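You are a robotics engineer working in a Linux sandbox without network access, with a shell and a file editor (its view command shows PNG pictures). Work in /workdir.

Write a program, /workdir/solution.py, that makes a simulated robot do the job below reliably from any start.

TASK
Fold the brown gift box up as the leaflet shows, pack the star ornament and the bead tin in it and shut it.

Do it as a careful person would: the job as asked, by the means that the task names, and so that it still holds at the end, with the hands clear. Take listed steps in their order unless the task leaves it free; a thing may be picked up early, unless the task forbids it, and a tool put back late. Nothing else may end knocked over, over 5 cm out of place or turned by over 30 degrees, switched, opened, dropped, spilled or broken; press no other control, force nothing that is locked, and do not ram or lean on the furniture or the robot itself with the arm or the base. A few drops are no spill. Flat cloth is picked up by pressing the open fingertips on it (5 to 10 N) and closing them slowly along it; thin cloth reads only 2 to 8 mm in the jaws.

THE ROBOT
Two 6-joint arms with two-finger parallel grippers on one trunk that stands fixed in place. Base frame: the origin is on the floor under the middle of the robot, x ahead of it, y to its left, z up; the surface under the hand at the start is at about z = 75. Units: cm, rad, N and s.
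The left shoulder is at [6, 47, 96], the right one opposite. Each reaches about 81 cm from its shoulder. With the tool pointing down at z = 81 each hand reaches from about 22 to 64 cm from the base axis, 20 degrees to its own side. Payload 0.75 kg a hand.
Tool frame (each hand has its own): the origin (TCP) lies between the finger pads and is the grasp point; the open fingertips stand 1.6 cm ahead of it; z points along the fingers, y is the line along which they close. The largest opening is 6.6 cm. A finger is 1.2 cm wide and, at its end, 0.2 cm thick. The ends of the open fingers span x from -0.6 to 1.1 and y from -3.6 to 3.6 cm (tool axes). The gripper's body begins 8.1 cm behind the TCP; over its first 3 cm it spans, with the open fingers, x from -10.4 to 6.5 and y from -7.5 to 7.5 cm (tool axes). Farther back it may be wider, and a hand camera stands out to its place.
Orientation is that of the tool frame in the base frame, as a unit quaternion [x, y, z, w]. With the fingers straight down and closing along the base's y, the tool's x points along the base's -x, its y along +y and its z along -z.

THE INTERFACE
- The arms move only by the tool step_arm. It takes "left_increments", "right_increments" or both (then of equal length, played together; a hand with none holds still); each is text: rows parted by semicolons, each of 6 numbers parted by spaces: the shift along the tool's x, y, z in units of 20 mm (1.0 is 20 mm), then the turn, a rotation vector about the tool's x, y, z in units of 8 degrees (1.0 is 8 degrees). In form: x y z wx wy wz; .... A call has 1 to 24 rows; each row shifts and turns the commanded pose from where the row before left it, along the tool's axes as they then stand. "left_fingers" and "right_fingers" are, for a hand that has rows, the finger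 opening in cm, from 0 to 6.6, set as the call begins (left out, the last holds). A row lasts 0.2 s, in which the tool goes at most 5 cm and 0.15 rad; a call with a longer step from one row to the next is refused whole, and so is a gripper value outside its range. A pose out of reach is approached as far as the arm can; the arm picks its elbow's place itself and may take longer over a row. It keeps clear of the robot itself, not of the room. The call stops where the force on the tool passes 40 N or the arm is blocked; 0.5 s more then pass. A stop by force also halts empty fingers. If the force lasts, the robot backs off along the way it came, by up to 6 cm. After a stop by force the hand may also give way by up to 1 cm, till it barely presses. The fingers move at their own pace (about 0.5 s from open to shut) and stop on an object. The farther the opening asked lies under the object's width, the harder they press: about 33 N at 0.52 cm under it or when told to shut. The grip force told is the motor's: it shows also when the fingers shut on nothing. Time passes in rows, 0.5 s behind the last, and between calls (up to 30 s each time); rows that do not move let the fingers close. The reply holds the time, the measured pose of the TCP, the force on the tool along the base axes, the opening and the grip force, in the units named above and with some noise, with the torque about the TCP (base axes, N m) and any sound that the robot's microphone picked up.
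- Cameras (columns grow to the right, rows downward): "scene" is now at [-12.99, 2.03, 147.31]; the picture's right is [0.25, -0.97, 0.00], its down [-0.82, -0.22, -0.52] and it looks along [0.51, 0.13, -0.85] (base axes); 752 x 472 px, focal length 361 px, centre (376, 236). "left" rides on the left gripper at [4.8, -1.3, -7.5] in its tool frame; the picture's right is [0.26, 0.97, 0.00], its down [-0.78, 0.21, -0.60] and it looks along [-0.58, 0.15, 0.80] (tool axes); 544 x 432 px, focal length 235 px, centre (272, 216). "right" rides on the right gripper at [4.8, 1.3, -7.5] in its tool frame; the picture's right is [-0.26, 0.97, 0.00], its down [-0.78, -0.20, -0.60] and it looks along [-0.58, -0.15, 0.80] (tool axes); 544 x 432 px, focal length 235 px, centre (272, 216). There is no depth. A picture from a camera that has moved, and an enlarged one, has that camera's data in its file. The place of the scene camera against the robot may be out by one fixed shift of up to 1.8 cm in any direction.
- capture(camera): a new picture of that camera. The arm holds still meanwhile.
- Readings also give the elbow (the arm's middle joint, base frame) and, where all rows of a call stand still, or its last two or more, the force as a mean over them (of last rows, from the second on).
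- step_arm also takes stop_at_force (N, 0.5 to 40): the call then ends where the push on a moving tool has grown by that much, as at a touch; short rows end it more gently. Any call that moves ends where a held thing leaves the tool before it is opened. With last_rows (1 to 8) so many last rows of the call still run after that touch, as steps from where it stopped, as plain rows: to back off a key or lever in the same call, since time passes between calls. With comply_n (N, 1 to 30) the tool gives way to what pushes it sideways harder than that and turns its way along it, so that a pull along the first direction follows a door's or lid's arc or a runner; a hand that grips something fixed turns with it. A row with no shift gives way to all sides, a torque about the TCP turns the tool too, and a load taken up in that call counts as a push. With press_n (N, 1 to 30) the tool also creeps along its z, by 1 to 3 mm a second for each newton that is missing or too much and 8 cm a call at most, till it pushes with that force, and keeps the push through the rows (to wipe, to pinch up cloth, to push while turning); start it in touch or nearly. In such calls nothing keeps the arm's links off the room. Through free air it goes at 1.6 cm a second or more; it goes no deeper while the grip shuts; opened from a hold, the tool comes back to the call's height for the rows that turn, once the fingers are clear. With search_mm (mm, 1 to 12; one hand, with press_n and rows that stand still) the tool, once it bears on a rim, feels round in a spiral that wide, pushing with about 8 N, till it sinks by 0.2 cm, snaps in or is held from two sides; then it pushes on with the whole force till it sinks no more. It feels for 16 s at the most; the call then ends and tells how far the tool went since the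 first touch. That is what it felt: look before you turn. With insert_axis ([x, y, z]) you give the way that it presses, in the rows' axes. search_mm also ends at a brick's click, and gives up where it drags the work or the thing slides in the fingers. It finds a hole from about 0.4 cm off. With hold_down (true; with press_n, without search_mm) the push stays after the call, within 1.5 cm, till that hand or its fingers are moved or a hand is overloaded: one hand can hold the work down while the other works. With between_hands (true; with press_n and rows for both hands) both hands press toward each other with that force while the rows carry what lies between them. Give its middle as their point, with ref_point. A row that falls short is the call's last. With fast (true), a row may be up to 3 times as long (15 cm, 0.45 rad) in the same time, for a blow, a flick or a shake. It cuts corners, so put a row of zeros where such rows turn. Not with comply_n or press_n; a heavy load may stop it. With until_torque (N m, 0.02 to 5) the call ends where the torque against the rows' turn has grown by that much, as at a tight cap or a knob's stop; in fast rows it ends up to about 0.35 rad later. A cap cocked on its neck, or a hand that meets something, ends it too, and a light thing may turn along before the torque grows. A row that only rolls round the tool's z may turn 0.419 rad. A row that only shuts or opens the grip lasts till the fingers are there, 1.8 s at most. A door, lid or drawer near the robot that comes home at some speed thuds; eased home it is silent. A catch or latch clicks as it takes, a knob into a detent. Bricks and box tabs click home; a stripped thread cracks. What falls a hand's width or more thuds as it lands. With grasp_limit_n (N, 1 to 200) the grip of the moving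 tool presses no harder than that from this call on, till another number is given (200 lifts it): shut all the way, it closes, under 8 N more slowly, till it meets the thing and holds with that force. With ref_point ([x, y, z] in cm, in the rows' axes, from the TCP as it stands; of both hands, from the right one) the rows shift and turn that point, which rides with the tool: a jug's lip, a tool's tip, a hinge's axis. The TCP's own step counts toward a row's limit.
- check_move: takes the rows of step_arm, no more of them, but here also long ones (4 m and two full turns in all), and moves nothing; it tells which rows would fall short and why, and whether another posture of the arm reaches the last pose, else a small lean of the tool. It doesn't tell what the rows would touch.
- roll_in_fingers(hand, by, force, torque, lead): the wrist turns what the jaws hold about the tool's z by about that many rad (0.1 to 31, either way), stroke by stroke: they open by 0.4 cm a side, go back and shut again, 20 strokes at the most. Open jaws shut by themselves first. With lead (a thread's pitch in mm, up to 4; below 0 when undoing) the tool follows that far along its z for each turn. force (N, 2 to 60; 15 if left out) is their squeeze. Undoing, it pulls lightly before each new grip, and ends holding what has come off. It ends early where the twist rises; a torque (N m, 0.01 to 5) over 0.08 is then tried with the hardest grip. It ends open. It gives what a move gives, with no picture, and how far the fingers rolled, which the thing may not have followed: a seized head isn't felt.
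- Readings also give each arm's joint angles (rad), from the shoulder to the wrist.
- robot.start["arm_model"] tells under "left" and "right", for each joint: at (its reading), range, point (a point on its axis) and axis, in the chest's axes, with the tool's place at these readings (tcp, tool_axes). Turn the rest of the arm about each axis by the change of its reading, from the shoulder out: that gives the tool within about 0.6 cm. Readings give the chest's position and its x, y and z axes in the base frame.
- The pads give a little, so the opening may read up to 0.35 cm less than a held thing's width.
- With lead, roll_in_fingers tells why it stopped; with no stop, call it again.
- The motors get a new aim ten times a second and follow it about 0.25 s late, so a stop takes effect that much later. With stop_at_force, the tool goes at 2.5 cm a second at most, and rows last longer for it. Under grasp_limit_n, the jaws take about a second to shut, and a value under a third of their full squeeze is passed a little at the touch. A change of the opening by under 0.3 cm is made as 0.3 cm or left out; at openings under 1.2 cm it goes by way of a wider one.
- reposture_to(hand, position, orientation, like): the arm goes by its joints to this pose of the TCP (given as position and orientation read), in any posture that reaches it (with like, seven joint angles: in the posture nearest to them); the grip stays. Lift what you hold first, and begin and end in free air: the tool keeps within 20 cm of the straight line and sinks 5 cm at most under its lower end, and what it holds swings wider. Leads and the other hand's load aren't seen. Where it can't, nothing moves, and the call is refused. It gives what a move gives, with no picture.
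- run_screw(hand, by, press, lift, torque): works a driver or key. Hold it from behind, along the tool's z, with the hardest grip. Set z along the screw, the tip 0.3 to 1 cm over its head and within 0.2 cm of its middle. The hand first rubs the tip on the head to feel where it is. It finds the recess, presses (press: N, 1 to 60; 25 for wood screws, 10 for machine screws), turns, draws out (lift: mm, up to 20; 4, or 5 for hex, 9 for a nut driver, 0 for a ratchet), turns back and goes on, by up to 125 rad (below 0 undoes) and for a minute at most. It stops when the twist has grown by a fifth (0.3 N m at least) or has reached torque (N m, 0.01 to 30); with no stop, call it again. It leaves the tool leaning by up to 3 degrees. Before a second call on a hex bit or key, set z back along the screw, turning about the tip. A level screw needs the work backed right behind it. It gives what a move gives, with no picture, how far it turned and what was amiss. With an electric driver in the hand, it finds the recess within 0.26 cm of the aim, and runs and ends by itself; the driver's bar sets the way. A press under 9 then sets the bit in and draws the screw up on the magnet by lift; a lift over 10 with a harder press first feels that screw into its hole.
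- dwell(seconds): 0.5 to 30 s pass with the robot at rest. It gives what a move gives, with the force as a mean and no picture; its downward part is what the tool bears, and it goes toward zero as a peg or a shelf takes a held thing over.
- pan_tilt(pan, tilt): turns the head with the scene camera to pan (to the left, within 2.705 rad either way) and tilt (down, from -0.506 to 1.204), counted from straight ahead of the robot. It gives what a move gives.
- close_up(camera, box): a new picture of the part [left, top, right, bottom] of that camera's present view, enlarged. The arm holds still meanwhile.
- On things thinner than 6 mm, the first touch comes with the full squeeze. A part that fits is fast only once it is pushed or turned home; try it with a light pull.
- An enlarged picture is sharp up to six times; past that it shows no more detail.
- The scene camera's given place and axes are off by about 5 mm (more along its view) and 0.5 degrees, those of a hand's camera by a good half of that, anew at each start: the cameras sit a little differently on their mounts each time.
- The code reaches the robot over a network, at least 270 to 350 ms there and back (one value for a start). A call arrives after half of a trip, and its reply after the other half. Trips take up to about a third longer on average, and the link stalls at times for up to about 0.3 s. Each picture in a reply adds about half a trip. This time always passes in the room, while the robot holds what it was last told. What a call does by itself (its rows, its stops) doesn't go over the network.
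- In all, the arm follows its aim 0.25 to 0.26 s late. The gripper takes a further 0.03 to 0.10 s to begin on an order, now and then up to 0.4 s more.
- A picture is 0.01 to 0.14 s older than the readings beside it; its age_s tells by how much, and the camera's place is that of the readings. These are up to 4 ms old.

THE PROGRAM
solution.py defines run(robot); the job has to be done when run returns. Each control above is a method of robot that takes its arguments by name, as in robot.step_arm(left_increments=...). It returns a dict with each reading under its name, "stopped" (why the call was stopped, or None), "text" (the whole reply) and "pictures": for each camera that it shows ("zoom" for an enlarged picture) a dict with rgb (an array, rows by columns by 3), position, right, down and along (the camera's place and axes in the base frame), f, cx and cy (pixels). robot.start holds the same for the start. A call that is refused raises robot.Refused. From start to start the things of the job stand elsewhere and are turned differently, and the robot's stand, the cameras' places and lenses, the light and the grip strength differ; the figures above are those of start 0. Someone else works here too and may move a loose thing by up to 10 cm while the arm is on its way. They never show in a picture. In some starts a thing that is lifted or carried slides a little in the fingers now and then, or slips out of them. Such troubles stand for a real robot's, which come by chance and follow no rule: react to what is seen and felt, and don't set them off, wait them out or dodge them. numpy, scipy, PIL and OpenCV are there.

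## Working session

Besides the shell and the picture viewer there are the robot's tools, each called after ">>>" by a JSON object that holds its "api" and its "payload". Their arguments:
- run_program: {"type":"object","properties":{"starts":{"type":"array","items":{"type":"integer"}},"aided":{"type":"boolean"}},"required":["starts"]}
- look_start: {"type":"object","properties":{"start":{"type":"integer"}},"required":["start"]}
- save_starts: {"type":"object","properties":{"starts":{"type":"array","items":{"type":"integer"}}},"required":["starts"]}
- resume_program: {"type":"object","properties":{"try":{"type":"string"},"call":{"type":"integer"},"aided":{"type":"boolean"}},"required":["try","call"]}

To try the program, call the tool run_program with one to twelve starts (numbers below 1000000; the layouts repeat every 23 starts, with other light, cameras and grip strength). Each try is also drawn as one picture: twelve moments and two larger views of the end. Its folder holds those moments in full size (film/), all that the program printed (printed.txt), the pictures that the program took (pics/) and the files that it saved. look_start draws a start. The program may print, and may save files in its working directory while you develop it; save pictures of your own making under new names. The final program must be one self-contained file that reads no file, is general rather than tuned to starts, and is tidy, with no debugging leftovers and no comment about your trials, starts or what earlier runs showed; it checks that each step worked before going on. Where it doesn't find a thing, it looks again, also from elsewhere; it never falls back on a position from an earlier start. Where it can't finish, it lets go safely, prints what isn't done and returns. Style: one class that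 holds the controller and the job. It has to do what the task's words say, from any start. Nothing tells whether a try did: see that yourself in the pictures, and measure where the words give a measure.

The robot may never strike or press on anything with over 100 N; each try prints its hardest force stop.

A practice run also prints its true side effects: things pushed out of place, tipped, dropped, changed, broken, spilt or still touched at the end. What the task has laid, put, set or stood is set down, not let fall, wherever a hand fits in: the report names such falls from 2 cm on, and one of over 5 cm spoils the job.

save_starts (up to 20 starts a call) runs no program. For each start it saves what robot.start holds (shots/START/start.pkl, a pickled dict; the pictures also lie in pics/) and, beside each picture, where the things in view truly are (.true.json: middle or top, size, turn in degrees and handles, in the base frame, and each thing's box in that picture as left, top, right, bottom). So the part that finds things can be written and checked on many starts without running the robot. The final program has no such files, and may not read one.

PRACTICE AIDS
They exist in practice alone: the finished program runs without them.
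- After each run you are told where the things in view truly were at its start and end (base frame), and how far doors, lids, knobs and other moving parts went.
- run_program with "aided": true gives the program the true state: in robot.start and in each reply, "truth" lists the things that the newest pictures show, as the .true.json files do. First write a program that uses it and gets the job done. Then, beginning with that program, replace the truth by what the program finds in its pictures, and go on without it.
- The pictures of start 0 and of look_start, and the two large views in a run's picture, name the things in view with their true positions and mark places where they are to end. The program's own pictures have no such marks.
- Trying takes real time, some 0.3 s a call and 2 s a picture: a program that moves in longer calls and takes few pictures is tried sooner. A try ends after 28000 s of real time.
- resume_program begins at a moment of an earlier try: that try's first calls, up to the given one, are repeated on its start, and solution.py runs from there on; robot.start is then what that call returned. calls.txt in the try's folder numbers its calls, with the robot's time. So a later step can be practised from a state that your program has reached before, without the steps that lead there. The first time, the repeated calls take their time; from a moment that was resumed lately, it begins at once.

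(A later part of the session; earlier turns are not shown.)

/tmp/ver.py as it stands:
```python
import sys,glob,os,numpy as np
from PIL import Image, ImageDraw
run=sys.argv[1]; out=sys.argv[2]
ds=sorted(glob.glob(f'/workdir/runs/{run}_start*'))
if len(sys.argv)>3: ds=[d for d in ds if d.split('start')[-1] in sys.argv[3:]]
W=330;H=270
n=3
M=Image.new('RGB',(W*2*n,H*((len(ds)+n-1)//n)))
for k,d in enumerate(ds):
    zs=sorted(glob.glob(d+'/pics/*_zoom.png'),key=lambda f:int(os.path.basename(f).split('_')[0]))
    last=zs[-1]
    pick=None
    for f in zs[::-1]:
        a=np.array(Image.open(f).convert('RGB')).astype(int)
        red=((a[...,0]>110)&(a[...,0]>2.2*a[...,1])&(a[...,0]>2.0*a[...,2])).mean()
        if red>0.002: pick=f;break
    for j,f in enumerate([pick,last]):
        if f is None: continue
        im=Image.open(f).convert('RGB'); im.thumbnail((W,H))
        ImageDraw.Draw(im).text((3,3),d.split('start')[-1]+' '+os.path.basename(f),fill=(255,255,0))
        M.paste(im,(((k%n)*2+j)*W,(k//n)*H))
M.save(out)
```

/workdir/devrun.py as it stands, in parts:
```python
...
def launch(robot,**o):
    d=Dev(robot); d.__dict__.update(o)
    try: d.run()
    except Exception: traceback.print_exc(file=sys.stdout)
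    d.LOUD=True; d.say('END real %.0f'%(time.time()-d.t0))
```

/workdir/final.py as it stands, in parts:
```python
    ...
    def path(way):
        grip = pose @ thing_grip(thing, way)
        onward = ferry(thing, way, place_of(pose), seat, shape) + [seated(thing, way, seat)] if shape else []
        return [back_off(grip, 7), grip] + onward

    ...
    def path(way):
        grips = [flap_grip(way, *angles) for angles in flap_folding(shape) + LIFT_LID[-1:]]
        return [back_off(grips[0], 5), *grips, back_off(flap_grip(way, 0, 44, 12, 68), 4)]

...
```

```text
truly, at the start (base frame, cm): brown gift box middle [48.1, -17.0, 75.1], turned -168.0 degrees; star ornament middle [46.3, 9.1, 76.4], turned -79.0 degrees; brown gift box inside top [48.2, -17.2, 75.3], turned -168.0 degrees; bead tin middle [55.6, 9.4, 76.4], turned -89.0 degrees; brown gift box inner wall middle [44.6, -0.9, 75.1], turned to 0.0 degrees (shut 90.0, open 0.0); brown gift box right back ear middle [40.4, -29.6, 75.1], turned to 0.0 degrees (shut 90.0, open 0.0); brown gift box right side middle [38.1, -19.2, 75.1], turned to -0.0 degrees (shut 90.0, open 0.0); ornament board middle [51.1, 9.3, 75.3], turned -89.0 degrees; folded yellow t-shirt middle [45.0, 26.5, 78.1], turned -89.0 degrees; brown gift box wall top middle [45.3, -3.7, 75.1], turned to -0.0 degrees (shut 90.0, open 0.0); brown gift box right front ear middle [35.9, -8.7, 75.1], turned to -0.0 degrees (shut 90.0, open 0.0); brown gift box back wall middle [50.4, -27.5, 75.1], turned to -0.0 degrees (shut 90.0, open 0.0); brown gift box front wall middle [45.9, -6.5, 75.1], turned to -0.0 degrees (shut 90.0, open 0.0); folded red t-shirt middle [46.0, 26.9, 76.0], turned -91.0 degrees; brown gift box right lid wing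 middle [43.7, -39.7, 75.1], turned to 0.0 degrees (shut 90.0, open 0.0); brown gift box lid middle [52.5, -37.5, 75.1], turned to 0.0 degrees (shut 90.0, open 0.0)
truly, at the end (base frame, cm): brown gift box middle [41.5, -5.1, 75.1], turned -178.0 degrees; brown gift box inside top [41.5, -5.2, 75.3], turned -178.0 degrees; paint dabber middle [44.0, -54.5, 78.9], turned 90.0 degrees; folded yellow t-shirt middle [45.0, 26.5, 78.1], turned -89.0 degrees; folded red t-shirt middle [46.0, 26.9, 76.0], turned -91.0 degrees; brown gift box right back ear middle [37.0, -13.0, 77.7], turned to 89.5 degrees (shut 90.0, open 0.0); orange beaker middle [54.0, -56.0, 77.3], turned 90.0 degrees; brown gift box back wall middle [41.8, -13.3, 77.7], turned to 87.7 degrees (shut 90.0, open 0.0)
truly, parts that move: brown gift box inner wall turns from 90 (shut) to 0 (open) degrees: 0 at the start, 0 to 135 on the way, 86.1 at the end; brown gift box right back ear turns from 90 (shut) to 0 (open) degrees: 0 at the start, -4.1 to 147.2 on the way, 89.5 at the end; brown gift box right side turns from 90 (shut) to 0 (open) degrees: -0 at the start, -0 to 137.5 on the way, 90.6 at the end; brown gift box wall top turns from 90 (shut) to 0 (open) degrees: -0 at the start, -0.1 to 95 on the way, 93.1 at the end; brown gift box right front ear turns from 90 (shut) to 0 (open) degrees: -0 at the start, -4 to 142.8 on the way, 89.6 at the end; brown gift box back wall turns from 90 (shut) to 0 (open) degrees: -0 at the start, -2.5 to 90.5 on the way, 87.7 at the end; brown gift box front wall turns from 90 (shut) to 0 (open) degrees: -0 at the start, -1.2 to 90.7 on the way, 89.5 at the end; brown gift box right lid wing turns from 90 (shut) to 0 (open) degrees: 0 at the start, 0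 to 151.6 on the way, 88.9 at the end
The box is folded, packed and shut.

start 315: the program ran to its end; ended at 1704 s after 779 calls; force stops 0; side effects: none; picture: runs/119_start315/film.png
truly, at the start (base frame, cm): brown gift box middle [50.5, -13.9, 75.1], turned -178.0 degrees; star ornament middle [44.9, 14.8, 76.4], turned -86.0 degrees; brown gift box inside top [50.5, -14.1, 75.3], turned -178.0 degrees; bead tin middle [54.1, 13.9, 76.4], turned -96.0 degrees; brown gift box right back ear middle [40.8, -25.0, 75.1], turned to 0.0 degrees (shut 90.0, open 0.0); brown gift box right side middle [40.3, -14.3, 75.1], turned to -0.0 degrees (shut 90.0, open 0.0); brown gift box right front ear middle [39.9, -3.6, 75.1], turned to -0.0 degrees (shut 90.0, open 0.0); ornament board middle [49.7, 14.4, 75.3], turned -96.0 degrees; brown gift box back wall middle [51.0, -24.6, 75.1], turned to -0.0 degrees (shut 90.0, open 0.0); brown gift box right lid wing middle [42.2, -35.5, 75.1], turned to 0.0 degrees (shut 90.0, open 0.0); brown gift box inner wall middle [49.9, 2.6, 75.1], turned to 0.0 degrees (shut 90.0, open 0.0); brown gift box wall top middle [50.0, -0.3, 75.1], turned to -0.0 degrees (shut 90.0, open 0.0); folded yellow t-shirt middle [45.0, 31.5, 78.1], turned -89.0 degrees; brown gift box lid middle [51.4, -34.8, 75.1], turned to 0.0 degrees (shut 90.0, open 0.0); brown gift box front wall middle [50.1, -3.2, 75.1], turned to -0.0 degrees (shut 90.0, open 0.0); folded red t-shirt middle [46.0, 31.9, 76.0], turned -91.0 degrees
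truly, at the end (base frame, cm): brown gift box middle [40.1, -3.8, 75.1], turned 180.0 degrees; brown gift box inside top [40.1, -4.0, 75.3], turned 180.0 degrees; paint dabber middle [44.0, -49.5, 78.9], turned 90.0 degrees; folded yellow t-shirt middle [45.0, 31.5, 78.1], turned -89.0 degrees; folded red t-shirt middle [46.0, 31.9, 76.0], turned -91.0 degrees; orange beaker middle [54.0, -51.0, 77.3], turned 90.0 degrees; brown gift box right back ear middle [35.3, -11.6, 77.7], turned to 89.5 degrees (shut 90.0, open 0.0); brown gift box back wall middle [40.1, -12.1, 77.7], turned to 87.7 degrees (shut 90.0, open 0.0)
truly, parts that move: brown gift box right back ear turns from 90 (shut) to 0 (open) degrees: 0 at the start, -6.8 to 147.8 on the way, 89.5 at the end; brown gift box right side turns from 90 (shut) to 0 (open) degrees: -0 at the start, -0 to 139.4 on the way, 89.8 at the end; brown gift box right front ear turns from 90 (shut) to 0 (open) degrees: -0 at the start, -6.7 to 142.5 on the way, 89.6 at the end; brown gift box back wall turns from 90 (shut) to 0 (open) degrees: -0 at the start, -2.9 to 90.5 on the way, 87.7 at the end; brown gift box right lid wing turns from 90 (shut) to 0 (open) degrees: 0 at the start, 0 to 150.8 on the way, 88.4 at the end; brown gift box inner wall turns from 90 (shut) to 0 (open) degrees: 0 at the start, 0 to 133.2 on the way, 85.6 at the end; brown gift box wall top turns from 90 (shut) to 0 (open) degrees: -0 at the start, -0.1 to 95 on the way, 93.6 at the end; brown gift box lid turns from 90 (shut) to 0 (open) degrees: 0 at the start, -0.8 to 94.8 on the way, 94.8 at the end
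The box is folded, packed and shut.

start 316: the program ran to its end; ended at 1497 s after 676 calls; force stops 0; side effects: none; picture: runs/119_start316/film.png
truly, at the start (base frame, cm): brown gift box middle [42.8, -9.6, 75.1], turned -151.0 degrees; star ornament middle [44.9, 20.0, 76.4], turned -81.0 degrees; brown gift box inside top [42.9, -9.7, 75.3], turned -151.0 degrees; bead tin middle [54.2, 19.9, 76.4], turned -91.0 degrees; folded yellow t-shirt middle [40.0, 36.5, 78.1], turned -89.0 degrees; brown gift box right side middle [33.9, -14.5, 75.1], turned to -0.0 degrees (shut 90.0, open 0.0); brown gift box right front ear middle [28.7, -5.0, 75.1], turned to -0.0 degrees (shut 90.0, open 0.0); ornament board middle [49.7, 20.0, 75.3], turned -91.0 degrees; brown gift box front wall middle [37.7, -0.2, 75.1], turned to -0.0 degrees (shut 90.0, open 0.0); folded red t-shirt middle [41.0, 36.9, 76.0], turned -91.0 degrees; brown gift box wall top middle [36.3, 2.4, 75.1], turned to -0.0 degrees (shut 90.0, open 0.0); brown gift box right back ear middle [39.0, -23.8, 75.1], turned to 0.0 degrees (shut 90.0, open 0.0); brown gift box inner wall middle [35.0, 4.9, 75.1], turned to 0.0 degrees (shut 90.0, open 0.0); brown gift box back wall middle [48.0, -19.0, 75.1], turned to -0.0 degrees (shut 90.0, open 0.0); brown gift box left front ear middle [46.6, 4.7, 75.1], turned to -0.0 degrees (shut 90.0, open 0.0); brown gift box left side middle [51.8, -4.7, 75.1], turned to -0.0 degrees (shut 90.0, open 0.0)
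truly, at the end (base frame, cm): brown gift box middle [36.4, -2.2, 75.1], turned -179.0 degrees; brown gift box inside top [36.4, -2.4, 75.3], turned -179.0 degrees; paint dabber middle [39.0, -44.5, 78.9], turned 90.0 degrees; folded yellow t-shirt middle [40.0, 36.5, 78.1], turned -89.0 degrees; folded red t-shirt middle [41.0, 36.9, 76.0], turned -91.0 degrees; orange beaker middle [49.0, -46.0, 77.3], turned 90.0 degrees; brown gift box back wall middle [36.6, -10.5, 77.7], turned to 87.5 degrees (shut 90.0, open 0.0); ornament board middle [49.7, 20.0, 75.3], turned -91.0 degrees; brown gift box wall top middle [36.2, 5.6, 80.3], turned to 90.1 degrees (shut 90.0, open 0.0)
truly, parts that move: brown gift box right side turns from 90 (shut) to 0 (open) degrees: -0 at the start, -0 to 134 on the way, 89.3 at the end; brown gift box right front ear turns from 90 (shut) to 0 (open) degrees: -0 at the start, -0.1 to 146.1 on the way, 89.6 at the end; brown gift box front wall turns from 90 (shut) to 0 (open) degrees: -0 at the start, -2.4 to 90.6 on the way, 89.4 at the end; brown gift box wall top turns from 90 (shut) to 0 (open) degrees: -0 at the start, -0.1 to 91.4 on the way, 90.1 at the end; brown gift box right back ear turns from 90 (shut) to 0 (open) degrees: 0 at the start, -0.6 to 147.7 on the way, 89.4 at the end; brown gift box inner wall turns from 90 (shut) to 0 (open) degrees: 0 at the start, 0 to 138.5 on the way, 89.1 at the end; brown gift box back wall turns from 90 (shut) to 0 (open) degrees: -0 at the start, -1.4 to 90.5 on the way, 87.5 at the end; brown gift box left front ear turns from 90 (shut) to 0 (open) degrees: -0 at the start, -0 to 144.9 on the way, 89.6 at the end
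The box is folded, packed and shut.

start 317: the program ran to its end; ended at 1506 s after 664 calls; force stops 0; side effects: none; picture: runs/119_start317/film.png
truly, at the start (base frame, cm): brown gift box middle [44.8, -3.0, 75.1], turned 159.0 degrees; star ornament middle [44.9, 24.0, 76.4], turned -77.0 degrees; brown gift box inside top [44.8, -3.2, 75.3], turned 159.0 degrees; bead tin middle [54.2, 24.5, 76.4], turned -87.0 degrees; brown gift box right back ear middle [31.5, -9.3, 75.1], turned to 0.0 degrees (shut 90.0, open 0.0); brown gift box right side middle [35.3, 0.6, 75.1], turned to -0.0 degrees (shut 90.0, open 0.0); brown gift box right lid wing middle [28.6, -19.6, 75.1], turned to 0.0 degrees (shut 90.0, open 0.0); brown gift box back wall middle [41.0, -13.0, 75.1], turned to -0.0 degrees (shut 90.0, open 0.0); folded yellow t-shirt middle [40.0, 41.5, 78.1], turned -89.0 degrees; brown gift box lid middle [37.3, -22.6, 75.1], turned to 0.0 degrees (shut 90.0, open 0.0); brown gift box right front ear middle [39.2, 10.7, 75.1], turned to -0.0 degrees (shut 90.0, open 0.0); ornament board middle [49.7, 24.3, 75.3], turned -87.0 degrees; folded red t-shirt middle [41.0, 41.9, 76.0], turned -91.0 degrees; brown gift box front wall middle [48.7, 7.0, 75.1], turned to -0.0 degrees (shut 90.0, open 0.0); brown gift box inner wall middle [50.7, 12.3, 75.1], turned to 0.0 degrees (shut 90.0, open 0.0); brown gift box left back ear middle [50.5, -16.7, 75.1], turned to 0.0 degrees (shut 90.0, open 0.0)
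truly, at the end (base frame, cm): brown gift box middle [35.2, 4.4, 75.1], turned -171.0 degrees; brown gift box inside top [35.3, 4.3, 75.3], turned -171.0 degrees; paint dabber middle [39.0, -39.5, 78.9], turned 90.0 degrees; folded yellow t-shirt middle [40.0, 41.5, 78.1], turned -89.0 degrees; folded red t-shirt middle [41.0, 41.9, 76.0], turned -91.0 degrees; orange beaker middle [49.0, -41.0, 77.3], turned 90.0 degrees; brown gift box wall top middle [34.0, 12.2, 80.3], turned to 90.4 degrees (shut 90.0, open 0.0); brown gift box front wall middle [34.0, 12.5, 77.7], turned to 89.4 degrees (shut 90.0, open 0.0); brown gift box inner wall middle [34.1, 11.8, 77.7], turned to 88.8 degrees (shut 90.0, open 0.0); brown gift box lid flap middle [34.1, 11.4, 78.1], turned to 87.1 degrees (shut 90.0, open 0.0); ornament board middle [49.5, 24.3, 75.3], turned -87.0 degrees
truly, parts that move: brown gift box right back ear turns from 90 (shut) to 0 (open) degrees: 0 at the start, -2.6 to 146.7 on the way, 89.4 at the end; brown gift box right side turns from 90 (shut) to 0 (open) degrees: -0 at the start, -0 to 136.4 on the way, 89.5 at the end; brown gift box right lid wing turns from 90 (shut) to 0 (open) degrees: 0 at the start, 0 to 152.7 on the way, 89.8 at the end; brown gift box back wall turns from 90 (shut) to 0 (open) degrees: -0 at the start, -1.6 to 90.5 on the way, 87.5 at the end; brown gift box lid turns from 90 (shut) to 0 (open) degrees: 0 at the start, -0.7 to 92.5 on the way, 92.5 at the end; brown gift box right front ear turns from 90 (shut) to 0 (open) degrees: -0 at the start, -2.5 to 147.6 on the way, 89.6 at the end; brown gift box front wall turns from 90 (shut) to 0 (open) degrees: -0 at the start, -2 to 90.7 on the way, 89.4 at the end; brown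 gift box inner wall turns from 90 (shut) to 0 (open) degrees: 0 at the start, 0 to 134.9 on the way, 88.8 at the end
The box is folded, packed and shut.

start 318: the program ran to its end; ended at 1731 s after 795 calls; force stops 0; side effects: none; picture: runs/119_start318/film.png
truly, at the start (base frame, cm): brown gift box middle [45.6, 3.5, 75.1], turned -168.0 degrees; star ornament middle [39.9, 29.6, 76.4], turned -85.0 degrees; brown gift box inside top [45.6, 3.3, 75.3], turned -168.0 degrees; bead tin middle [49.1, 28.8, 76.4], turned -95.0 degrees; ornament board middle [44.6, 29.2, 75.3], turned -95.0 degrees; folded yellow t-shirt middle [40.0, 46.5, 78.1], turned -89.0 degrees; folded red t-shirt middle [41.0, 46.9, 76.0], turned -91.0 degrees; brown gift box inner wall middle [42.1, 19.6, 75.1], turned to 0.0 degrees (shut 90.0, open 0.0); brown gift box wall top middle [42.7, 16.8, 75.1], turned to -0.0 degrees (shut 90.0, open 0.0); brown gift box left front ear middle [53.2, 16.2, 75.1], turned to -0.0 degrees (shut 90.0, open 0.0); brown gift box right side middle [35.6, 1.3, 75.1], turned to -0.0 degrees (shut 90.0, open 0.0); brown gift box front wall middle [43.3, 14.0, 75.1], turned to -0.0 degrees (shut 90.0, open 0.0); brown gift box right back ear middle [37.9, -9.1, 75.1], turned to 0.0 degrees (shut 90.0, open 0.0); blue t-shirt middle [65.6, 50.0, 77.8], its own corners (two of the hem, then the upper outer ends) [[63.8, 43.7, 75.2], [72.5, 46.6, 75.2], [75.2, 49.6, 75.1], [57.4, 45.6, 75.1]], the middle of its top edge [67.7, 60.0, 75.2], 20% lying open; brown gift box right front ear middle [33.3, 11.8, 75.1], turned to -0.0 degrees (shut 90.0, open 0.0); brown gift box back wall middle [47.9, -7.0, 75.1], turned to -0.0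 degrees (shut 90.0, open 0.0)
truly, at the end (base frame, cm): brown gift box middle [39.5, 8.1, 75.1], turned -173.0 degrees; brown gift box inside top [39.5, 8.0, 75.3], turned -173.0 degrees; folded yellow t-shirt middle [40.0, 46.5, 78.1], turned -89.0 degrees; paint dabber middle [39.0, -34.5, 78.9], turned 90.0 degrees; folded red t-shirt middle [41.0, 46.9, 76.0], turned -91.0 degrees; ornament board middle [44.6, 29.2, 75.3], turned -95.0 degrees; orange beaker middle [49.0, -36.0, 77.3], turned 90.0 degrees; brown gift box wall top middle [38.5, 15.9, 80.3], turned to 90.1 degrees (shut 90.0, open 0.0); brown gift box front wall middle [38.5, 16.2, 77.7], turned to 89.4 degrees (shut 90.0, open 0.0); brown gift box inner wall middle [38.6, 15.5, 77.7], turned to 89.1 degrees (shut 90.0, open 0.0); brown gift box lid flap middle [38.6, 15.1, 78.1], turned to 87.2 degrees (shut 90.0, open 0.0); brown gift box right side middle [31.9, 7.2, 77.7], turned to 89.5 degrees (shut 90.0, open 0.0); brown gift box right lid wing middle [32.4, 6.9, 78.3], turned to 89.5 degrees (shut 90.0, open 0.0); brown gift box lid middle [39.6, 7.4, 80.2], turned to 92.5 degrees (shut 90.0, open 0.0)
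truly, parts that move: brown gift box inner wall turns from 90 (shut) to 0 (open) degrees: 0 at the start, 0 to 140 on the way, 89.1 at the end; brown gift box wall top turns from 90 (shut) to 0 (open) degrees: -0 at the start, -0.1 to 91.6 on the way, 90.1 at the end; brown gift box left front ear turns from 90 (shut) to 0 (open) degrees: -0 at the start, -0.1 to 147.8 on the way, 89.6 at the end; brown gift box right side turns from 90 (shut) to 0 (open) degrees: -0 at the start, -0 to 137.7 on the way, 89.5 at the end; brown gift box front wall turns from 90 (shut) to 0 (open) degrees: -0 at the start, -2.5 to 90.6 on the way, 89.4 at the end; brown gift box right back ear turns from 90 (shut) to 0 (open) degrees: 0 at the start, -4.4 to 147 on the way, 89.4 at the end; brown gift box right front ear turns from 90 (shut) to 0 (open) degrees: -0 at the start, -4.2 to 147.7 on the way, 89.6 at the end; brown gift box back wall turns from 90 (shut) to 0 (open) degrees: -0 at the start, -1.3 to 90.5 on the way, 87.5 at the end
Trying to fold the front up and roll it in: a move fell short.
The box is folded, packed and shut.

start 319: the program ran to its end; ended at 1494 s after 703 calls; force stops 0; side effects: none; picture: runs/119_start319/film.png
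truly, at the start (base frame, cm): brown gift box middle [45.8, -7.6, 75.1], turned -180.0 degrees; star ornament middle [43.2, 19.6, 76.4], turned -85.0 degrees; brown gift box inside top [45.8, -7.8, 75.3], turned -180.0 degrees; bead tin middle [52.4, 18.8, 76.4], turned -95.0 degrees; folded yellow t-shirt middle [40.0, 36.5, 78.1], turned -89.0 degrees; ornament board middle [48.0, 19.2, 75.3], turned -95.0 degrees; folded red t-shirt middle [41.0, 36.9, 76.0], turned -91.0 degrees; brown gift box right side middle [35.6, -7.7, 75.1], turned to -0.0 degrees (shut 90.0, open 0.0); brown gift box right back ear middle [35.6, -18.3, 75.1], turned to 0.0 degrees (shut 90.0, open 0.0); brown gift box inner wall middle [45.7, 8.9, 75.1], turned to 0.0 degrees (shut 90.0, open 0.0); brown gift box right front ear middle [35.5, 3.1, 75.1], turned to -0.0 degrees (shut 90.0, open 0.0); brown gift box wall top middle [45.7, 6.0, 75.1], turned to -0.0 degrees (shut 90.0, open 0.0); brown gift box front wall middle [45.7, 3.1, 75.1], turned to -0.0 degrees (shut 90.0, open 0.0); brown gift box right lid wing middle [36.7, -28.9, 75.1], turned to 0.0 degrees (shut 90.0, open 0.0); brown gift box back wall middle [45.8, -18.3, 75.1], turned to -0.0 degrees (shut 90.0, open 0.0); brown gift box left front ear middle [55.9, 3.2, 75.1], turned to -0.0 degrees (shut 90.0, open 0.0)
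truly, at the end (base frame, cm): brown gift box middle [40.4, -0.8, 75.1], turned -172.0 degrees; brown gift box inside top [40.4, -1.0, 75.3], turned -172.0 degrees; paint dabber middle [39.0, -44.5, 78.9], turned 90.0 degrees; folded yellow t-shirt middle [40.0, 36.5, 78.1], turned -89.0 degrees; folded red t-shirt middle [41.0, 36.9, 76.0], turned -91.0 degrees; orange beaker middle [49.0, -46.0, 77.3], turned 90.0 degrees; ornament board middle [47.8, 19.1, 75.3], turned -96.0 degrees; brown gift box right back ear middle [36.7, -9.2, 77.7], turned to 89.5 degrees (shut 90.0, open 0.0); brown gift box wall top middle [39.3, 7.0, 80.3], turned to 90.2 degrees (shut 90.0, open 0.0)
truly, parts that move: brown gift box right side turns from 90 (shut) to 0 (open) degrees: -0 at the start, -0 to 137.3 on the way, 90.2 at the end; brown gift box right back ear turns from 90 (shut) to 0 (open) degrees: 0 at the start, -3.8 to 148 on the way, 89.5 at the end; brown gift box inner wall turns from 90 (shut) to 0 (open) degrees: 0 at the start, 0 to 140.1 on the way, 89 at the end; brown gift box right front ear turns from 90 (shut) to 0 (open) degrees: -0 at the start, -3.6 to 147.2 on the way, 89.6 at the end; brown gift box wall top turns from 90 (shut) to 0 (open) degrees: -0 at the start, -2.9 to 93.9 on the way, 90.2 at the end; brown gift box front wall turns from 90 (shut) to 0 (open) degrees: -0 at the start, -2.1 to 90.7 on the way, 89.4 at the end; brown gift box right lid wing turns from 90 (shut) to 0 (open) degrees: 0 at the start, 0 to 153.7 on the way, 90 at the end; brown gift box back wall turns from 90 (shut) to 0 (open) degrees: -0 at the start, -1.7 to 90.5 on the way, 87.5 at the end
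The box is folded, packed and shut.

start 329: the program ran to its end; ended at 1715 s after 777 calls; force stops 0; side effects: none; picture: runs/119_start329/film.png
truly, at the start (base frame, cm): brown gift box middle [46.9, 4.2, 75.1], turned 146.0 degrees; star ornament middle [32.1, 28.1, 76.4], turned -81.0 degrees; brown gift box inside top [46.8, 4.1, 75.3], turned 146.0 degrees; bead tin middle [41.4, 28.0, 76.4], turned -91.0 degrees; brown gift box right back ear middle [32.4, 1.1, 75.1], turned to 0.0 degrees (shut 90.0, open 0.0); brown gift box back wall middle [40.9, -4.7, 75.1], turned to -0.0 degrees (shut 90.0, open 0.0); brown gift box right lid wing middle [27.4, -8.2, 75.1], turned to 0.0 degrees (shut 90.0, open 0.0); brown gift box lid middle [35.1, -13.1, 75.1], turned to 0.0 degrees (shut 90.0, open 0.0); brown gift box right side middle [38.4, 9.9, 75.1], turned to -0.0 degrees (shut 90.0, open 0.0); brown gift box left back ear middle [49.3, -10.3, 75.1], turned to 0.0 degrees (shut 90.0, open 0.0); brown gift box left lid wing middle [42.5, -18.5, 75.1], turned to 0.0 degrees (shut 90.0, open 0.0); brown gift box lid flap middle [29.7, -21.2, 75.1], turned to 0.0 degrees (shut 90.0, open 0.0); brown gift box left side middle [55.3, -1.5, 75.1], turned to -0.0 degrees (shut 90.0, open 0.0); ornament board middle [36.9, 28.0, 75.3], turned -91.0 degrees; brown gift box right front ear middle [44.5, 18.8, 75.1], turned to -0.0 degrees (shut 90.0, open 0.0); folded yellow t-shirt middle [40.0, 46.5, 78.1], turned -89.0 degrees
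truly, at the end (base frame, cm): brown gift box middle [41.4, 7.8, 75.1], turned -173.0 degrees; brown gift box inside top [41.4, 7.6, 75.3], turned -173.0 degrees; folded yellow t-shirt middle [40.0, 46.5, 78.1], turned -89.0 degrees; paint dabber middle [39.0, -34.5, 78.9], turned 90.0 degrees; folded red t-shirt middle [41.0, 46.9, 76.0], turned -91.0 degrees; ornament board middle [36.9, 28.1, 75.3], turned -91.0 degrees; orange beaker middle [49.0, -36.0, 77.3], turned 90.0 degrees; brown gift box wall top middle [40.4, 15.6, 80.3], turned to 90.0 degrees (shut 90.0, open 0.0); brown gift box front wall middle [40.4, 15.9, 77.7], turned to 89.4 degrees (shut 90.0, open 0.0); brown gift box inner wall middle [40.5, 15.2, 77.7], turned to 89.2 degrees (shut 90.0, open 0.0); brown gift box lid flap middle [40.5, 14.8, 77.9], turned to 86.3 degrees (shut 90.0, open 0.0); brown gift box right side middle [33.8, 6.9, 77.7], turned to 89.4 degrees (shut 90.0, open 0.0); brown gift box right lid wing middle [34.3, 6.5, 78.1], turned to 90.0 degrees (shut 90.0, open 0.0)
truly, parts that move: brown gift box right back ear turns from 90 (shut) to 0 (open) degrees: 0 at the start, -3.9 to 146.5 on the way, 89.5 at the end; brown gift box back wall turns from 90 (shut) to 0 (open) degrees: -0 at the start, -1.7 to 90.5 on the way, 87.6 at the end; brown gift box right lid wing turns from 90 (shut) to 0 (open) degrees: 0 at the start, 0 to 153.5 on the way, 90 at the end; brown gift box lid turns from 90 (shut) to 0 (open) degrees: 0 at the start, -0.8 to 93.4 on the way, 93.4 at the end; brown gift box right side turns from 90 (shut) to 0 (open) degrees: -0 at the start, -0 to 137.4 on the way, 89.4 at the end; brown gift box left back ear turns from 90 (shut) to 0 (open)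 degrees: 0 at the start, -2.7 to 147.5 on the way, 89.5 at the end; brown gift box left lid wing turns from 90 (shut) to 0 (open) degrees: 0 at the start, 0 to 153.1 on the way, 89.8 at the end; brown gift box lid flap turns from 90 (shut) to 0 (open) degrees: 0 at the start, -27.4 to 116.5 on the way, 86.3 at the end
The box is folded, packed and shut.

start 334: the program ran to its end; ended at 1600 s after 708 calls; force stops 0; side effects: none; picture: runs/119_start334/film.png
truly, at the start (base frame, cm): brown gift box middle [42.5, 2.9, 75.1], turned 151.0 degrees; star ornament middle [40.2, 30.5, 76.4], turned -80.0 degrees; brown gift box inside top [42.4, 2.7, 75.3], turned 151.0 degrees; bead tin middle [49.5, 30.5, 76.4], turned -90.0 degrees; brown gift box back wall middle [37.3, -6.6, 75.1], turned to -0.0 degrees (shut 90.0, open 0.0); folded yellow t-shirt middle [40.0, 46.5, 78.1], turned -89.0 degrees; brown gift box right back ear middle [28.4, -1.6, 75.1], turned to 0.0 degrees (shut 90.0, open 0.0); ornament board middle [45.0, 30.5, 75.3], turned -90.0 degrees; brown gift box lid middle [32.4, -15.5, 75.1], turned to 0.0 degrees (shut 90.0, open 0.0); brown gift box right side middle [33.5, 7.7, 75.1], turned to -0.0 degrees (shut 90.0, open 0.0); folded red t-shirt middle [41.0, 47.0, 76.0], turned -91.0 degrees; brown gift box right lid wing middle [24.2, -11.4, 75.1], turned to 0.0 degrees (shut 90.0, open 0.0); brown gift box left back ear middle [46.3, -11.4, 75.1], turned to 0.0 degrees (shut 90.0, open 0.0); brown gift box left lid wing middle [40.3, -20.2, 75.1], turned to 0.0 degrees (shut 90.0, open 0.0); brown gift box left side middle [51.4, -2.0, 75.1], turned to -0.0 degrees (shut 90.0, open 0.0); brown gift box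 right front ear middle [38.6, 17.2, 75.1], turned to -0.0 degrees (shut 90.0, open 0.0)
truly, at the end (base frame, cm): brown gift box middle [39.5, 7.4, 75.1], turned -172.0 degrees; brown gift box inside top [39.5, 7.3, 75.3], turned -172.0 degrees; folded yellow t-shirt middle [40.0, 46.5, 78.1], turned -89.0 degrees; paint dabber middle [39.0, -34.5, 78.9], turned 90.0 degrees; folded red t-shirt middle [41.0, 47.0, 76.0], turned -91.0 degrees; ornament board middle [45.0, 30.5, 75.3], turned -90.0 degrees; orange beaker middle [49.0, -36.0, 77.3], turned 90.0 degrees; brown gift box wall top middle [38.4, 15.2, 80.3], turned to 90.4 degrees (shut 90.0, open 0.0); brown gift box front wall middle [38.4, 15.5, 77.7], turned to 89.4 degrees (shut 90.0, open 0.0); brown gift box inner wall middle [38.5, 14.8, 77.7], turned to 88.8 degrees (shut 90.0, open 0.0); brown gift box lid flap middle [38.5, 14.4, 78.2], turned to 87.2 degrees (shut 90.0, open 0.0); brown gift box lid middle [39.6, 6.7, 80.3], turned to 92.5 degrees (shut 90.0, open 0.0); brown gift box right lid wing middle [32.4, 6.1, 78.3], turned to 90.4 degrees (shut 90.0, open 0.0); brown gift box right side middle [31.9, 6.4, 77.7], turned to 90.5 degrees (shut 90.0, open 0.0)
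truly, parts that move: brown gift box back wall turns from 90 (shut) to 0 (open) degrees: -0 at the start, -1.7 to 90.5 on the way, 87.5 at the end; brown gift box right back ear turns from 90 (shut) to 0 (open) degrees: 0 at the start, -4 to 148.9 on the way, 89.5 at the end; brown gift box lid turns from 90 (shut) to 0 (open) degrees: 0 at the start, -0.8 to 92.5 on the way, 92.5 at the end; brown gift box right side turns from 90 (shut) to 0 (open) degrees: -0 at the start, -0 to 137.4 on the way, 90.5 at the end; brown gift box right lid wing turns from 90 (shut) to 0 (open) degrees: 0 at the start, 0 to 154.2 on the way, 90.4 at the end; brown gift box left back ear turns from 90 (shut) to 0 (open) degrees: 0 at the start, -1.4 to 146.5 on the way, 89.4 at the end; brown gift box left lid wing turns from 90 (shut) to 0 (open) degrees: 0 at the start, 0 to 153.2 on the way, 89.8 at the end; brown gift box left side turns from 90 (shut) to 0 (open) degrees: -0 at the start, -0 to 135.5 on the way, 89.6 at the end
Trying to fold the front up and roll it in: a move fell short.
The box is folded, packed and shut.

start 358: the program ran to its end; ended at 1721 s after 773 calls; force stops 0; side effects: none; picture: runs/119_start358/film.png
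truly, at the start (base frame, cm): brown gift box middle [48.4, -24.7, 75.1], turned -134.0 degrees; star ornament middle [42.5, 7.2, 76.4], turned 115.0 degrees; brown gift box inside top [48.5, -24.8, 75.3], turned -134.0 degrees; bead tin middle [33.5, 4.7, 76.4], turned 105.0 degrees; ornament board middle [37.9, 5.9, 75.3], turned 105.0 degrees; brown gift box inner wall middle [36.5, -13.3, 75.1], turned to 0.0 degrees (shut 90.0, open 0.0); brown gift box left front ear middle [47.6, -9.9, 75.1], turned to -0.0 degrees (shut 90.0, open 0.0); brown gift box wall top middle [38.5, -15.3, 75.1], turned to -0.0 degrees (shut 90.0, open 0.0); folded yellow t-shirt middle [40.0, 26.5, 78.1], turned -89.0 degrees; brown gift box front wall middle [40.6, -17.3, 75.1], turned to -0.0 degrees (shut 90.0, open 0.0); folded red t-shirt middle [41.0, 26.9, 76.0], turned -91.0 degrees; brown gift box right side middle [41.3, -32.1, 75.1], turned to -0.0 degrees (shut 90.0, open 0.0); brown gift box right back ear middle [49.0, -39.4, 75.1], turned to 0.0 degrees (shut 90.0, open 0.0); paint dabber middle [39.0, -54.5, 78.9], turned 90.0 degrees; brown gift box right front ear middle [33.5, -24.6, 75.1], turned to -0.0 degrees (shut 90.0, open 0.0); brown gift box left side middle [55.4, -17.3, 75.1], turned to -0.0 degrees (shut 90.0, open 0.0)
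truly, at the end (base frame, cm): brown gift box middle [35.5, -9.8, 75.1], turned -172.0 degrees; brown gift box inside top [35.5, -10.0, 75.3], turned -172.0 degrees; paint dabber middle [39.0, -54.5, 78.9], turned 90.0 degrees; folded yellow t-shirt middle [40.0, 26.5, 78.1], turned -89.0 degrees; folded red t-shirt middle [41.0, 26.9, 76.0], turned -91.0 degrees; brown gift box right back ear middle [31.8, -18.2, 77.7], turned to 89.4 degrees (shut 90.0, open 0.0); brown gift box back wall middle [36.6, -18.0, 77.7], turned to 87.5 degrees (shut 90.0, open 0.0); orange beaker middle [49.0, -56.0, 77.3], turned 90.0 degrees; brown gift box right lid wing middle [28.5, -11.2, 78.2], turned to 91.1 degrees (shut 90.0, open 0.0); brown gift box lid middle [35.6, -10.5, 80.2], turned to 92.8 degrees (shut 90.0, open 0.0); brown gift box right side middle [27.9, -10.8, 77.7], turned to 89.4 degrees (shut 90.0, open 0.0)
truly, parts that move: brown gift box inner wall turns from 90 (shut) to 0 (open) degrees: 0 at the start, 0 to 136.2 on the way, 88.3 at the end; brown gift box left front ear turns from 90 (shut) to 0 (open) degrees: -0 at the start, -1.7 to 145.4 on the way, 89.6 at the end; brown gift box wall top turns from 90 (shut) to 0 (open) degrees: -0 at the start, -0.2 to 92.8 on the way, 90.9 at the end; brown gift box front wall turns from 90 (shut) to 0 (open) degrees: -0 at the start, -2.1 to 91.1 on the way, 89.4 at the end; brown gift box right side turns from 90 (shut) to 0 (open) degrees: -0 at the start, -0 to 133.5 on the way, 89.4 at the end; brown gift box right back ear turns from 90 (shut) to 0 (open) degrees: 0 at the start, -0.4 to 148.7 on the way, 89.4 at the end; brown gift box right front ear turns from 90 (shut) to 0 (open) degrees: -0 at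 the start, -0 to 145.1 on the way, 89.6 at the end; brown gift box left side turns from 90 (shut) to 0 (open) degrees: -0 at the start, -0 to 135.7 on the way, 90.7 at the end
The box is folded, packed and shut.
```

```bash
cd /workdir; cmp solution.py old/final_118.py && echo same; python /tmp/ver.py 119 /tmp/v119.png; grep -n "def overlook" src/f_job.py; sed -n 142,250p src/f_job.py; sed -n 68,93p src/e_planner.py
```

```text
same
158:    def overlook(self, hand, spot):
    def look_round(self):
        """Find the mat and the flat box, and learn from it how each arm's readings err."""
        for hand in HANDS:
            self.park(hand)
        self.locate()
        self.refit(self.look_down()[:1])
        self.survey()
        for hand in HANDS:
            view = self.overlook(hand, self.state[PLACE][:2])
            for spans in ((6, 6, 12), (1.5, 1.5, 4)):
                self.sight_box(view, spans)
            self.refit([view])
            self.park(hand)
        self.survey()
        self.plan()

    def overlook(self, hand, spot):
        """A picture of a spot on the table, taken by a hand from well above."""
        heading = np.degrees(np.arctan2(*(SHOULDER[hand][:2] - spot)[::-1]))
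        poses = (shift(*spot, MAT_HEIGHT) @ rz(heading) @ shift(back, 0, 19) @ ry(back - 10) @ rz(180) @ DOWN
                 for back in range(10, 40, 4))
        self.travel(hand, next((pose for pose in poses if self.solve(hand, pose)[1] > 3), PARKED[hand]), WIDE)
        return self.snap(hand)

    def pinch(self, name, angle, way):
        """Break a crease of the flat card: one finger bears on this side of it, the other prises the edge up.

        The card is thin, so each finger first feels how high it lands, which tells the roll that sets both down.
        """
        hand, rise, span = way.hand, LENGTHS[name] * sin(angle), LENGTHS[name] * cos(angle)
        jaws, press = span + 1.25, down(15 if angle > 6 else 20)

        def pivot(height, roll, opening=jaws):
            return astride(name, way, -.5, height, roll, -opening / 2)

        def touch(pose, finger):
            self.go(hand, pose, (pose, press), pace=.5, wait=1)
            return apply(self.tip(hand, True), [(0, finger, 0)])[0, 2] - TIP_HALF_WIDTH * abs(sin(way.lean))

        self.reach(way, pivot(rise + 3, 0), WIDE)
        self.settle(hand, pivot(rise + 1.3, -2), jaws=jaws)
        mat = touch(pivot(jaws * sin(7), -7), jaws / 2)
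        card = touch(pivot(mat + CARD, 2), -jaws / 2)
        sag = (self.tip(hand, True) - self.tip(hand))[2, 1]
        level = np.clip(np.degrees((mat - card) / jaws - sag), -6, 1) - .2 + min(angle, 10) / 4
        self.go(hand, (pivot(card, level), press))
        self.expect({name: .5 * angle + 20})
        squeeze = dict(jaws=span - .9, grasp_limit_n=7 if angle < 2.5 else 11)
        self.go(hand, *[(pivot(card, level, jaws - closed), press) for closed in np.linspace(0, .85, 5)], wait=1, **squeeze)
        caught, rolls = self.opening(hand), level + np.r_[np.linspace(.6, 3, 5), np.linspace(4.5, 24, 9), np.linspace(27.6, 43, 5)]
        if caught > span - .4:
            self.go(hand, *[(pivot(card + .004 * roll, roll, min(caught, span + .6)), press) for roll in rolls], **squeeze)
            self.pause(2.5)
        self.go(hand, above(self.tip(hand), 1.3), jaws=self.opening(hand), pace=.7)
        self.lift_off(hand, (above(self.tip(hand), .5), pivot(4.5, 0)), pivot(card, 3, WIDE), WIDE)
        if caught <= span - .4:
            raise RuntimeError('the finger has missed the edge')

    def gather(self, name, way):
        """Shut the jaws round a side that is partly up, so that it rises between them."""
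        self.reach(way, astride(name, way, 2, 6), WIDE)
        hand, angle, length = way.hand, self.angle(name), LENGTHS[name]
        rise, span = length * sin(angle), length * cos(angle)
        foot = astride(name, way, -.4, .3, 0, -span / 2 - .55)
        self.settle(hand, above(foot, rise + .5), jaws=span + 1.1)
        self.go(hand, foot, (foot, down(6)), pace=.7)
        self.expect({name: 50})
        self.arms[hand].gripping = True
        self.go(hand, (astride(name, way, -.2, .3, 0, -span / 2), down(6)), jaws=0, grasp_limit_n=10, wait=3)
        self.go(hand, *[astride(name, way, (length - rise / sin(a) / 2) * cos(a), .25 + .9 * (length * sin(a) - rise))
                        for a in np.linspace(angle, 90, 9)], jaws=0, grasp_limit_n=20, pace=.5, wait=2)
        self.seize(hand)

    def fold_side(self, name):
        angle, bending = self.angle(name), self.stages['bend', name]
        if angle < 22:
            return self.pinch(name, angle, *self.begin(('pinch', name)))
        if angle < 62:
            way, = self.begin(('pinch', name), bending.table.min(0))
            self.survey()
            self.gather(name, way)
            out = self.tip(way.hand, measured=True)[2, 3] - CARD / 2
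            self.haul(way.hand, bending.table[(slice(None), *way.index)] + bending.later)
        else:
            (way,), out = self.begin(('bend', name)), 3.
            self.take(way, lambda: side_grip(name, way, self.angle(name)))
        self.expect({name: 80})
        self.go(way.hand, *[side_grip(name, way, angle, out) for angle in np.linspace(90, 130, 6)],
                (side_grip(name, way, SIDE_BEND, out), down(16)))
        self.pause(5)
        self.go(way.hand, *[side_grip(name, way, angle, out) for angle in np.linspace(130, 82, 7)])
        self.haul(way.hand, bending.later)

    def fold_ear(self, name):
        side = PANELS[name].parent
        if self.locked():
            way, holder = self.begin(('ear again', name))
            self.hold_front(holder)
        else:
            way, holder = self.begin(('ear' if self.angle('front') < 10 else 'ear meanwhile', name))
            self.bear_on(holder, finger_on(holder), 8)
        self.take(way, lambda: ear_grip(name, way, self.angle(name), self.angle(side)))
        upright = max(86, self.angle(side))
        self.overbend(way.hand, name, lambda angle: ear_grip(name, way, angle, upright), EAR_BEND, 86)

    def loosen_inner(self):
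        self.pinch('inner', self.angle(*ROLLED), *self.begin(('pinch', 'inner')))

    def curl_front(self):

    @staticmethod
    def blame(stage, place, ways):
        """Remember a failure, so that the next try goes about it differently with both hands."""
        stage.failures.append((place, ways[0].index))
        for helping, way in zip(stage.tasks[1:], ways[1:]):
            helping.costs = helping.costs + (helping.values == helping.values[way.index[1]]).mean(1) / 2

    def disfavour(self, key, places):
        """Ways that are like one that has failed cost more, and so does its hand near the place where it failed."""
        stage = self.stages[key]
        costs, values = np.zeros((len(places),) + stage.table.shape[1:]), stage.tasks[0].values
        for place, (lead, option) in stage.failures:
            costs[:, lead] += np.exp(-(((places - place) / (4, 4, 12)) ** 2).sum(1))[:, None] + (values == values[option]).mean(1)
        return costs

    def choose(self, key, extra=0., held=None):
        """The hands and ways for a stage with the box where it is, and their cost."""
        stage, here = self.stages[key], self.state[None, PLACE]
        costs, partners = self.weigh(key, here)
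        costs = (costs + extra + self.disfavour(key, here))[0]
        lead, option = held.index if held else np.unravel_index(costs.argmin(), costs.shape)
        ways = [way_of(stage.tasks[0], lead, option)]
        ways += [way_of(task, 1 - lead, partner[0, lead, option]) for task, partner in zip(stage.tasks[1:], partners)]
        return ways, costs[lead, option]
```

View /tmp/v119.png

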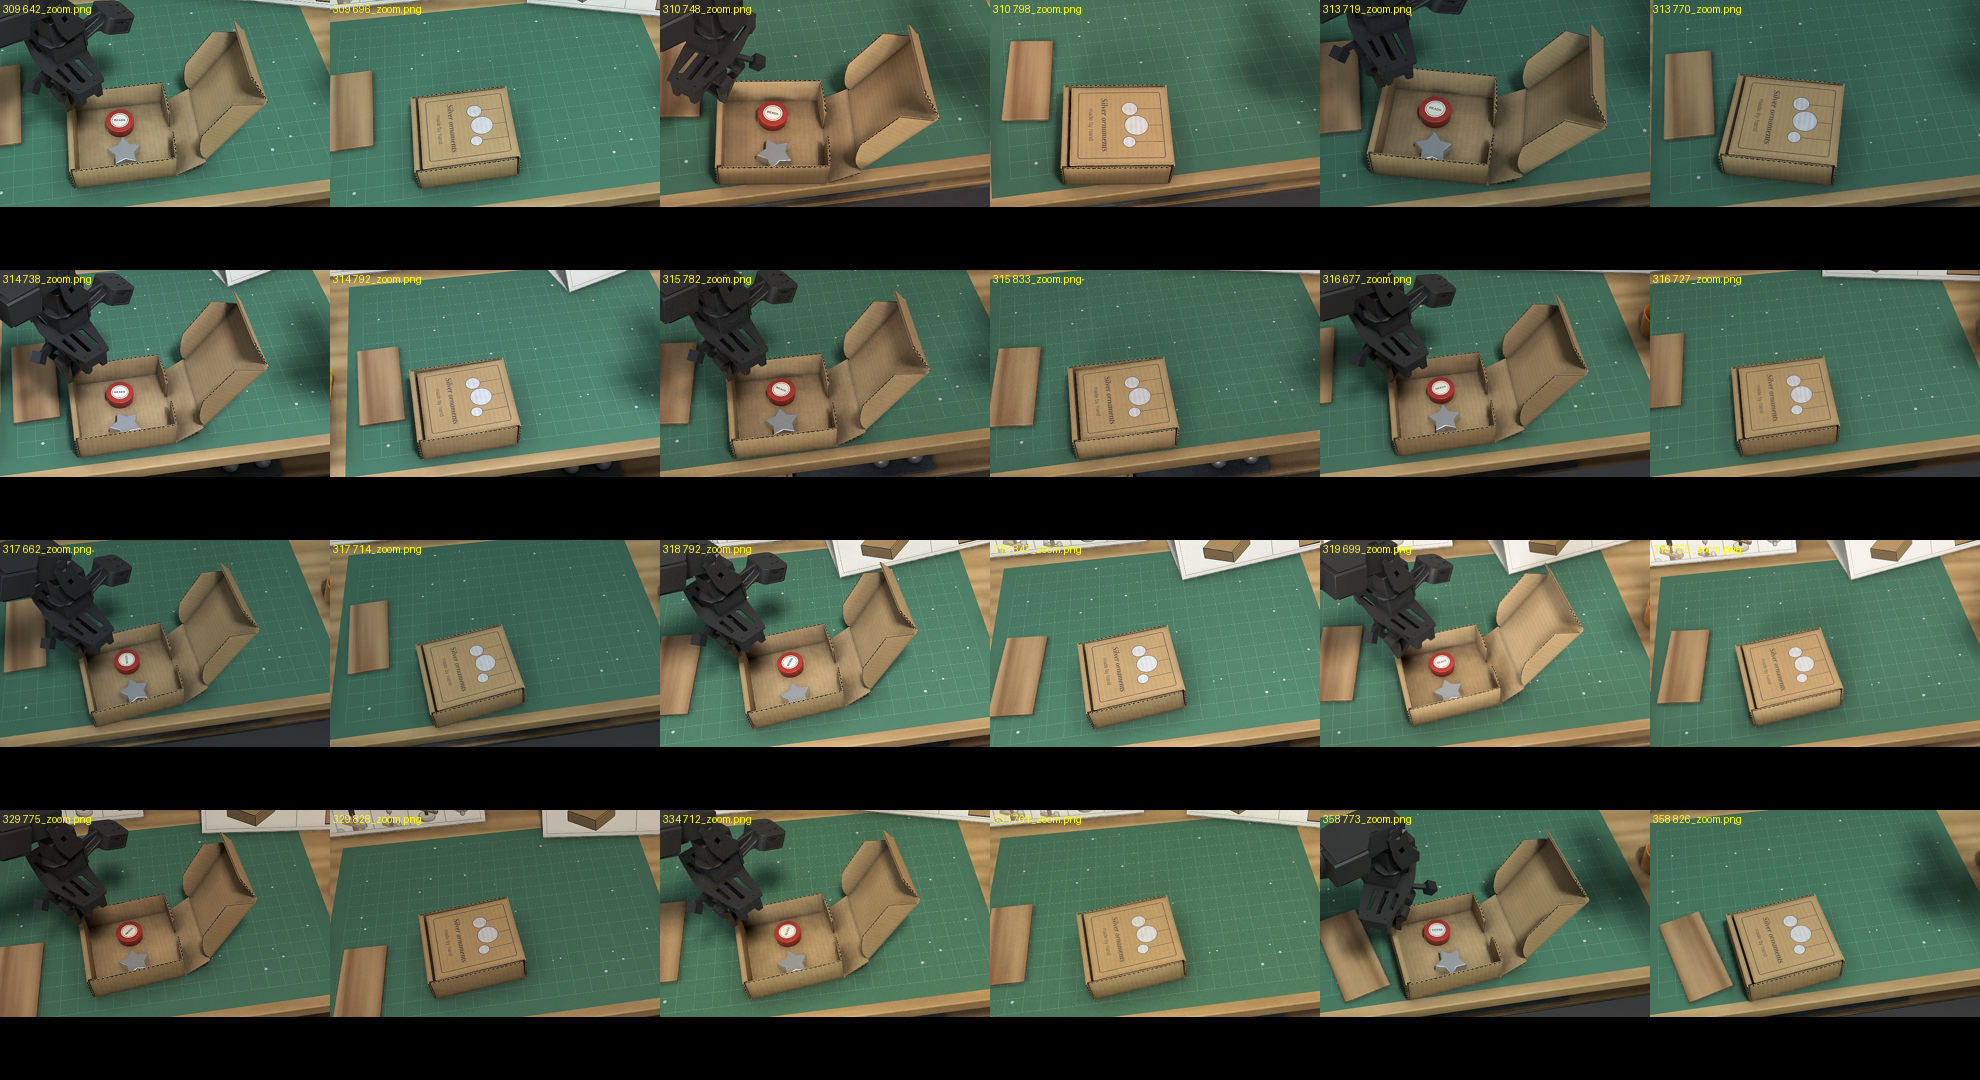

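```bash
cd /workdir; ls runs/118_start306/pics/*.png | xargs -n1 basename | sort -n | awk -F_ '$1<680' | sed 's/.png//; s/_left/L/; s/_right/R/; s/_zoom/z/; s/_scene/S/' | tr '\n' ' '
```

```text
000L 000R 000S 007S 008z 009S 011L 015R 018S 021R 022z 037R 038R 042z 045R 046z 062R 063R 065z 068R 069z 084R 085R 088z 090R 091z 104R 105R 108z 110R 111z 124R 125R 127z 130R 131z 144R 145R 147z 150R 151z 165R 166R 169z 171R 172z 187R 188R 190z 192R 193z 208R 209R 211z 214R 215z 227R 228R 231z 233R 234z 246R 247R 249z 252R 253z 265R 266R 268z 271R 272z 284R 285R 288z 290R 291z 305R 306R 308z 310R 311z 325R 326R 328z 330R 331z 345R 346R 348z 350R 351z 364R 365R 368z 369S 371R 372z 386R 388z 390R 391z 404R 405R 408z 410R 411z 423R 424R 426z 427S 429R 430z 443R 444R 446z 447S 449R 450z 462R 463R 465z 466S 468L 469z 476L 478z 480R 481z 495R 496R 498z 499S 501L 502z 511L 513z 515L 516z 528L 529L 531z 533L 534z 545L 546L 548z 550L 551z 562L 563L 565z 566S 568R 569z 577R 579z 581L 582z 592L 593L 596z 598L 599z 610L 611L 613z 614S 616L 617z 624L 626z 627z 628S 630L 631z 645L 647z 649L 650z 663L 665z 667L 668z 672R 
```

```bash
cd /workdir; python - <<'EOF'
import glob,re
rows=[]
for d in sorted(glob.glob('runs/11[0189]_start*')+glob.glob('runs/107_start*')):
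    L=[l.split() for l in open(d+'/calls.txt')]
    t=[float(l[1]) for l in L]; seq=[]
    for i,l in enumerate(L):
        if l[3]=='dwell':
            dt=t[i]-t[i-1]
            seq.append('p' if 2.6<dt<3.6 else 'B' if 5<dt<6.2 else '')
    s=''.join(seq); parts=s.split('B')
    n=int(d.split('start')[1])
    rows.append((n%23,n,[len(p) for p in parts[:2]],max(len(p) for p in parts[2:])))
for r in sorted(rows): print('%d:%d %s/%d'%r,end='; ')
EOF
cat > solution.py <<'EOF'
import sys; sys.path.insert(0,'/workdir')
from devrun import launch
def run(robot): launch(robot,REPAIR=False,STOP='left side',DETAIL=('pinch',),TRIES=8)
EOF
```

```text
0:276 [4, 0]/3; 0:299 [2, 0]/4; 1:277 [2, 0]/2; 1:300 [2, 2]/2; 2:278 [1, 2]/2; 2:301 [2, 1]/2; 3:279 [2, 2]/2; 3:302 [2, 2]/2; 4:280 [2, 0]/2; 4:303 [2, 4]/2; 5:281 [1, 0]/3; 5:304 [2, 0]/2; 6:282 [2, 0]/2; 6:305 [4, 0]/5; 7:283 [3, 0]/3; 7:306 [17, 10]/2; 7:329 [1, 2]/2; 8:284 [2, 2]/2; 8:307 [3, 0]/2; 9:285 [2, 0]/4; 9:308 [3, 0]/3; 10:263 [2, 0]/3; 10:286 [2, 0]/2; 10:309 [2, 2]/2; 11:264 [2, 0]/2; 11:287 [1, 0]/2; 11:310 [2, 2]/2; 12:265 [4, 0]/6; 12:311 [2, 0]/2; 12:334 [4, 0]/2; 13:266 [2, 0]/2; 13:312 [2, 0]/2; 13:335 [2, 0]/2; 13:358 [2, 2]/2; 14:267 [2, 1]/2; 14:290 [2, 0]/2; 14:313 [1, 2]/3; 15:268 [2, 0]/2; 15:291 [2, 0]/2; 15:314 [2, 0]/3; 16:269 [2, 2]/2; 16:292 [2, 0]/7; 16:315 [2, 0]/3; 17:270 [2, 0]/4; 17:293 [2, 0]/4; 17:316 [2, 4]/2; 18:271 [2, 0]/2; 18:294 [2, 0]/2; 18:317 [2, 2]/2; 19:272 [3, 0]/2; 19:295 [2, 0]/2; 19:318 [2, 0]/2; 20:273 [2, 2]/2; 20:296 [3, 0]/4; 20:319 [2, 0]/2; 21:274 [2, 0]/2; 21:297 [4, 4]/3; 21:320 [2, 0]/4; 22:275 [3, 0]/2; 22:298 [1, 3]/2; 
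```

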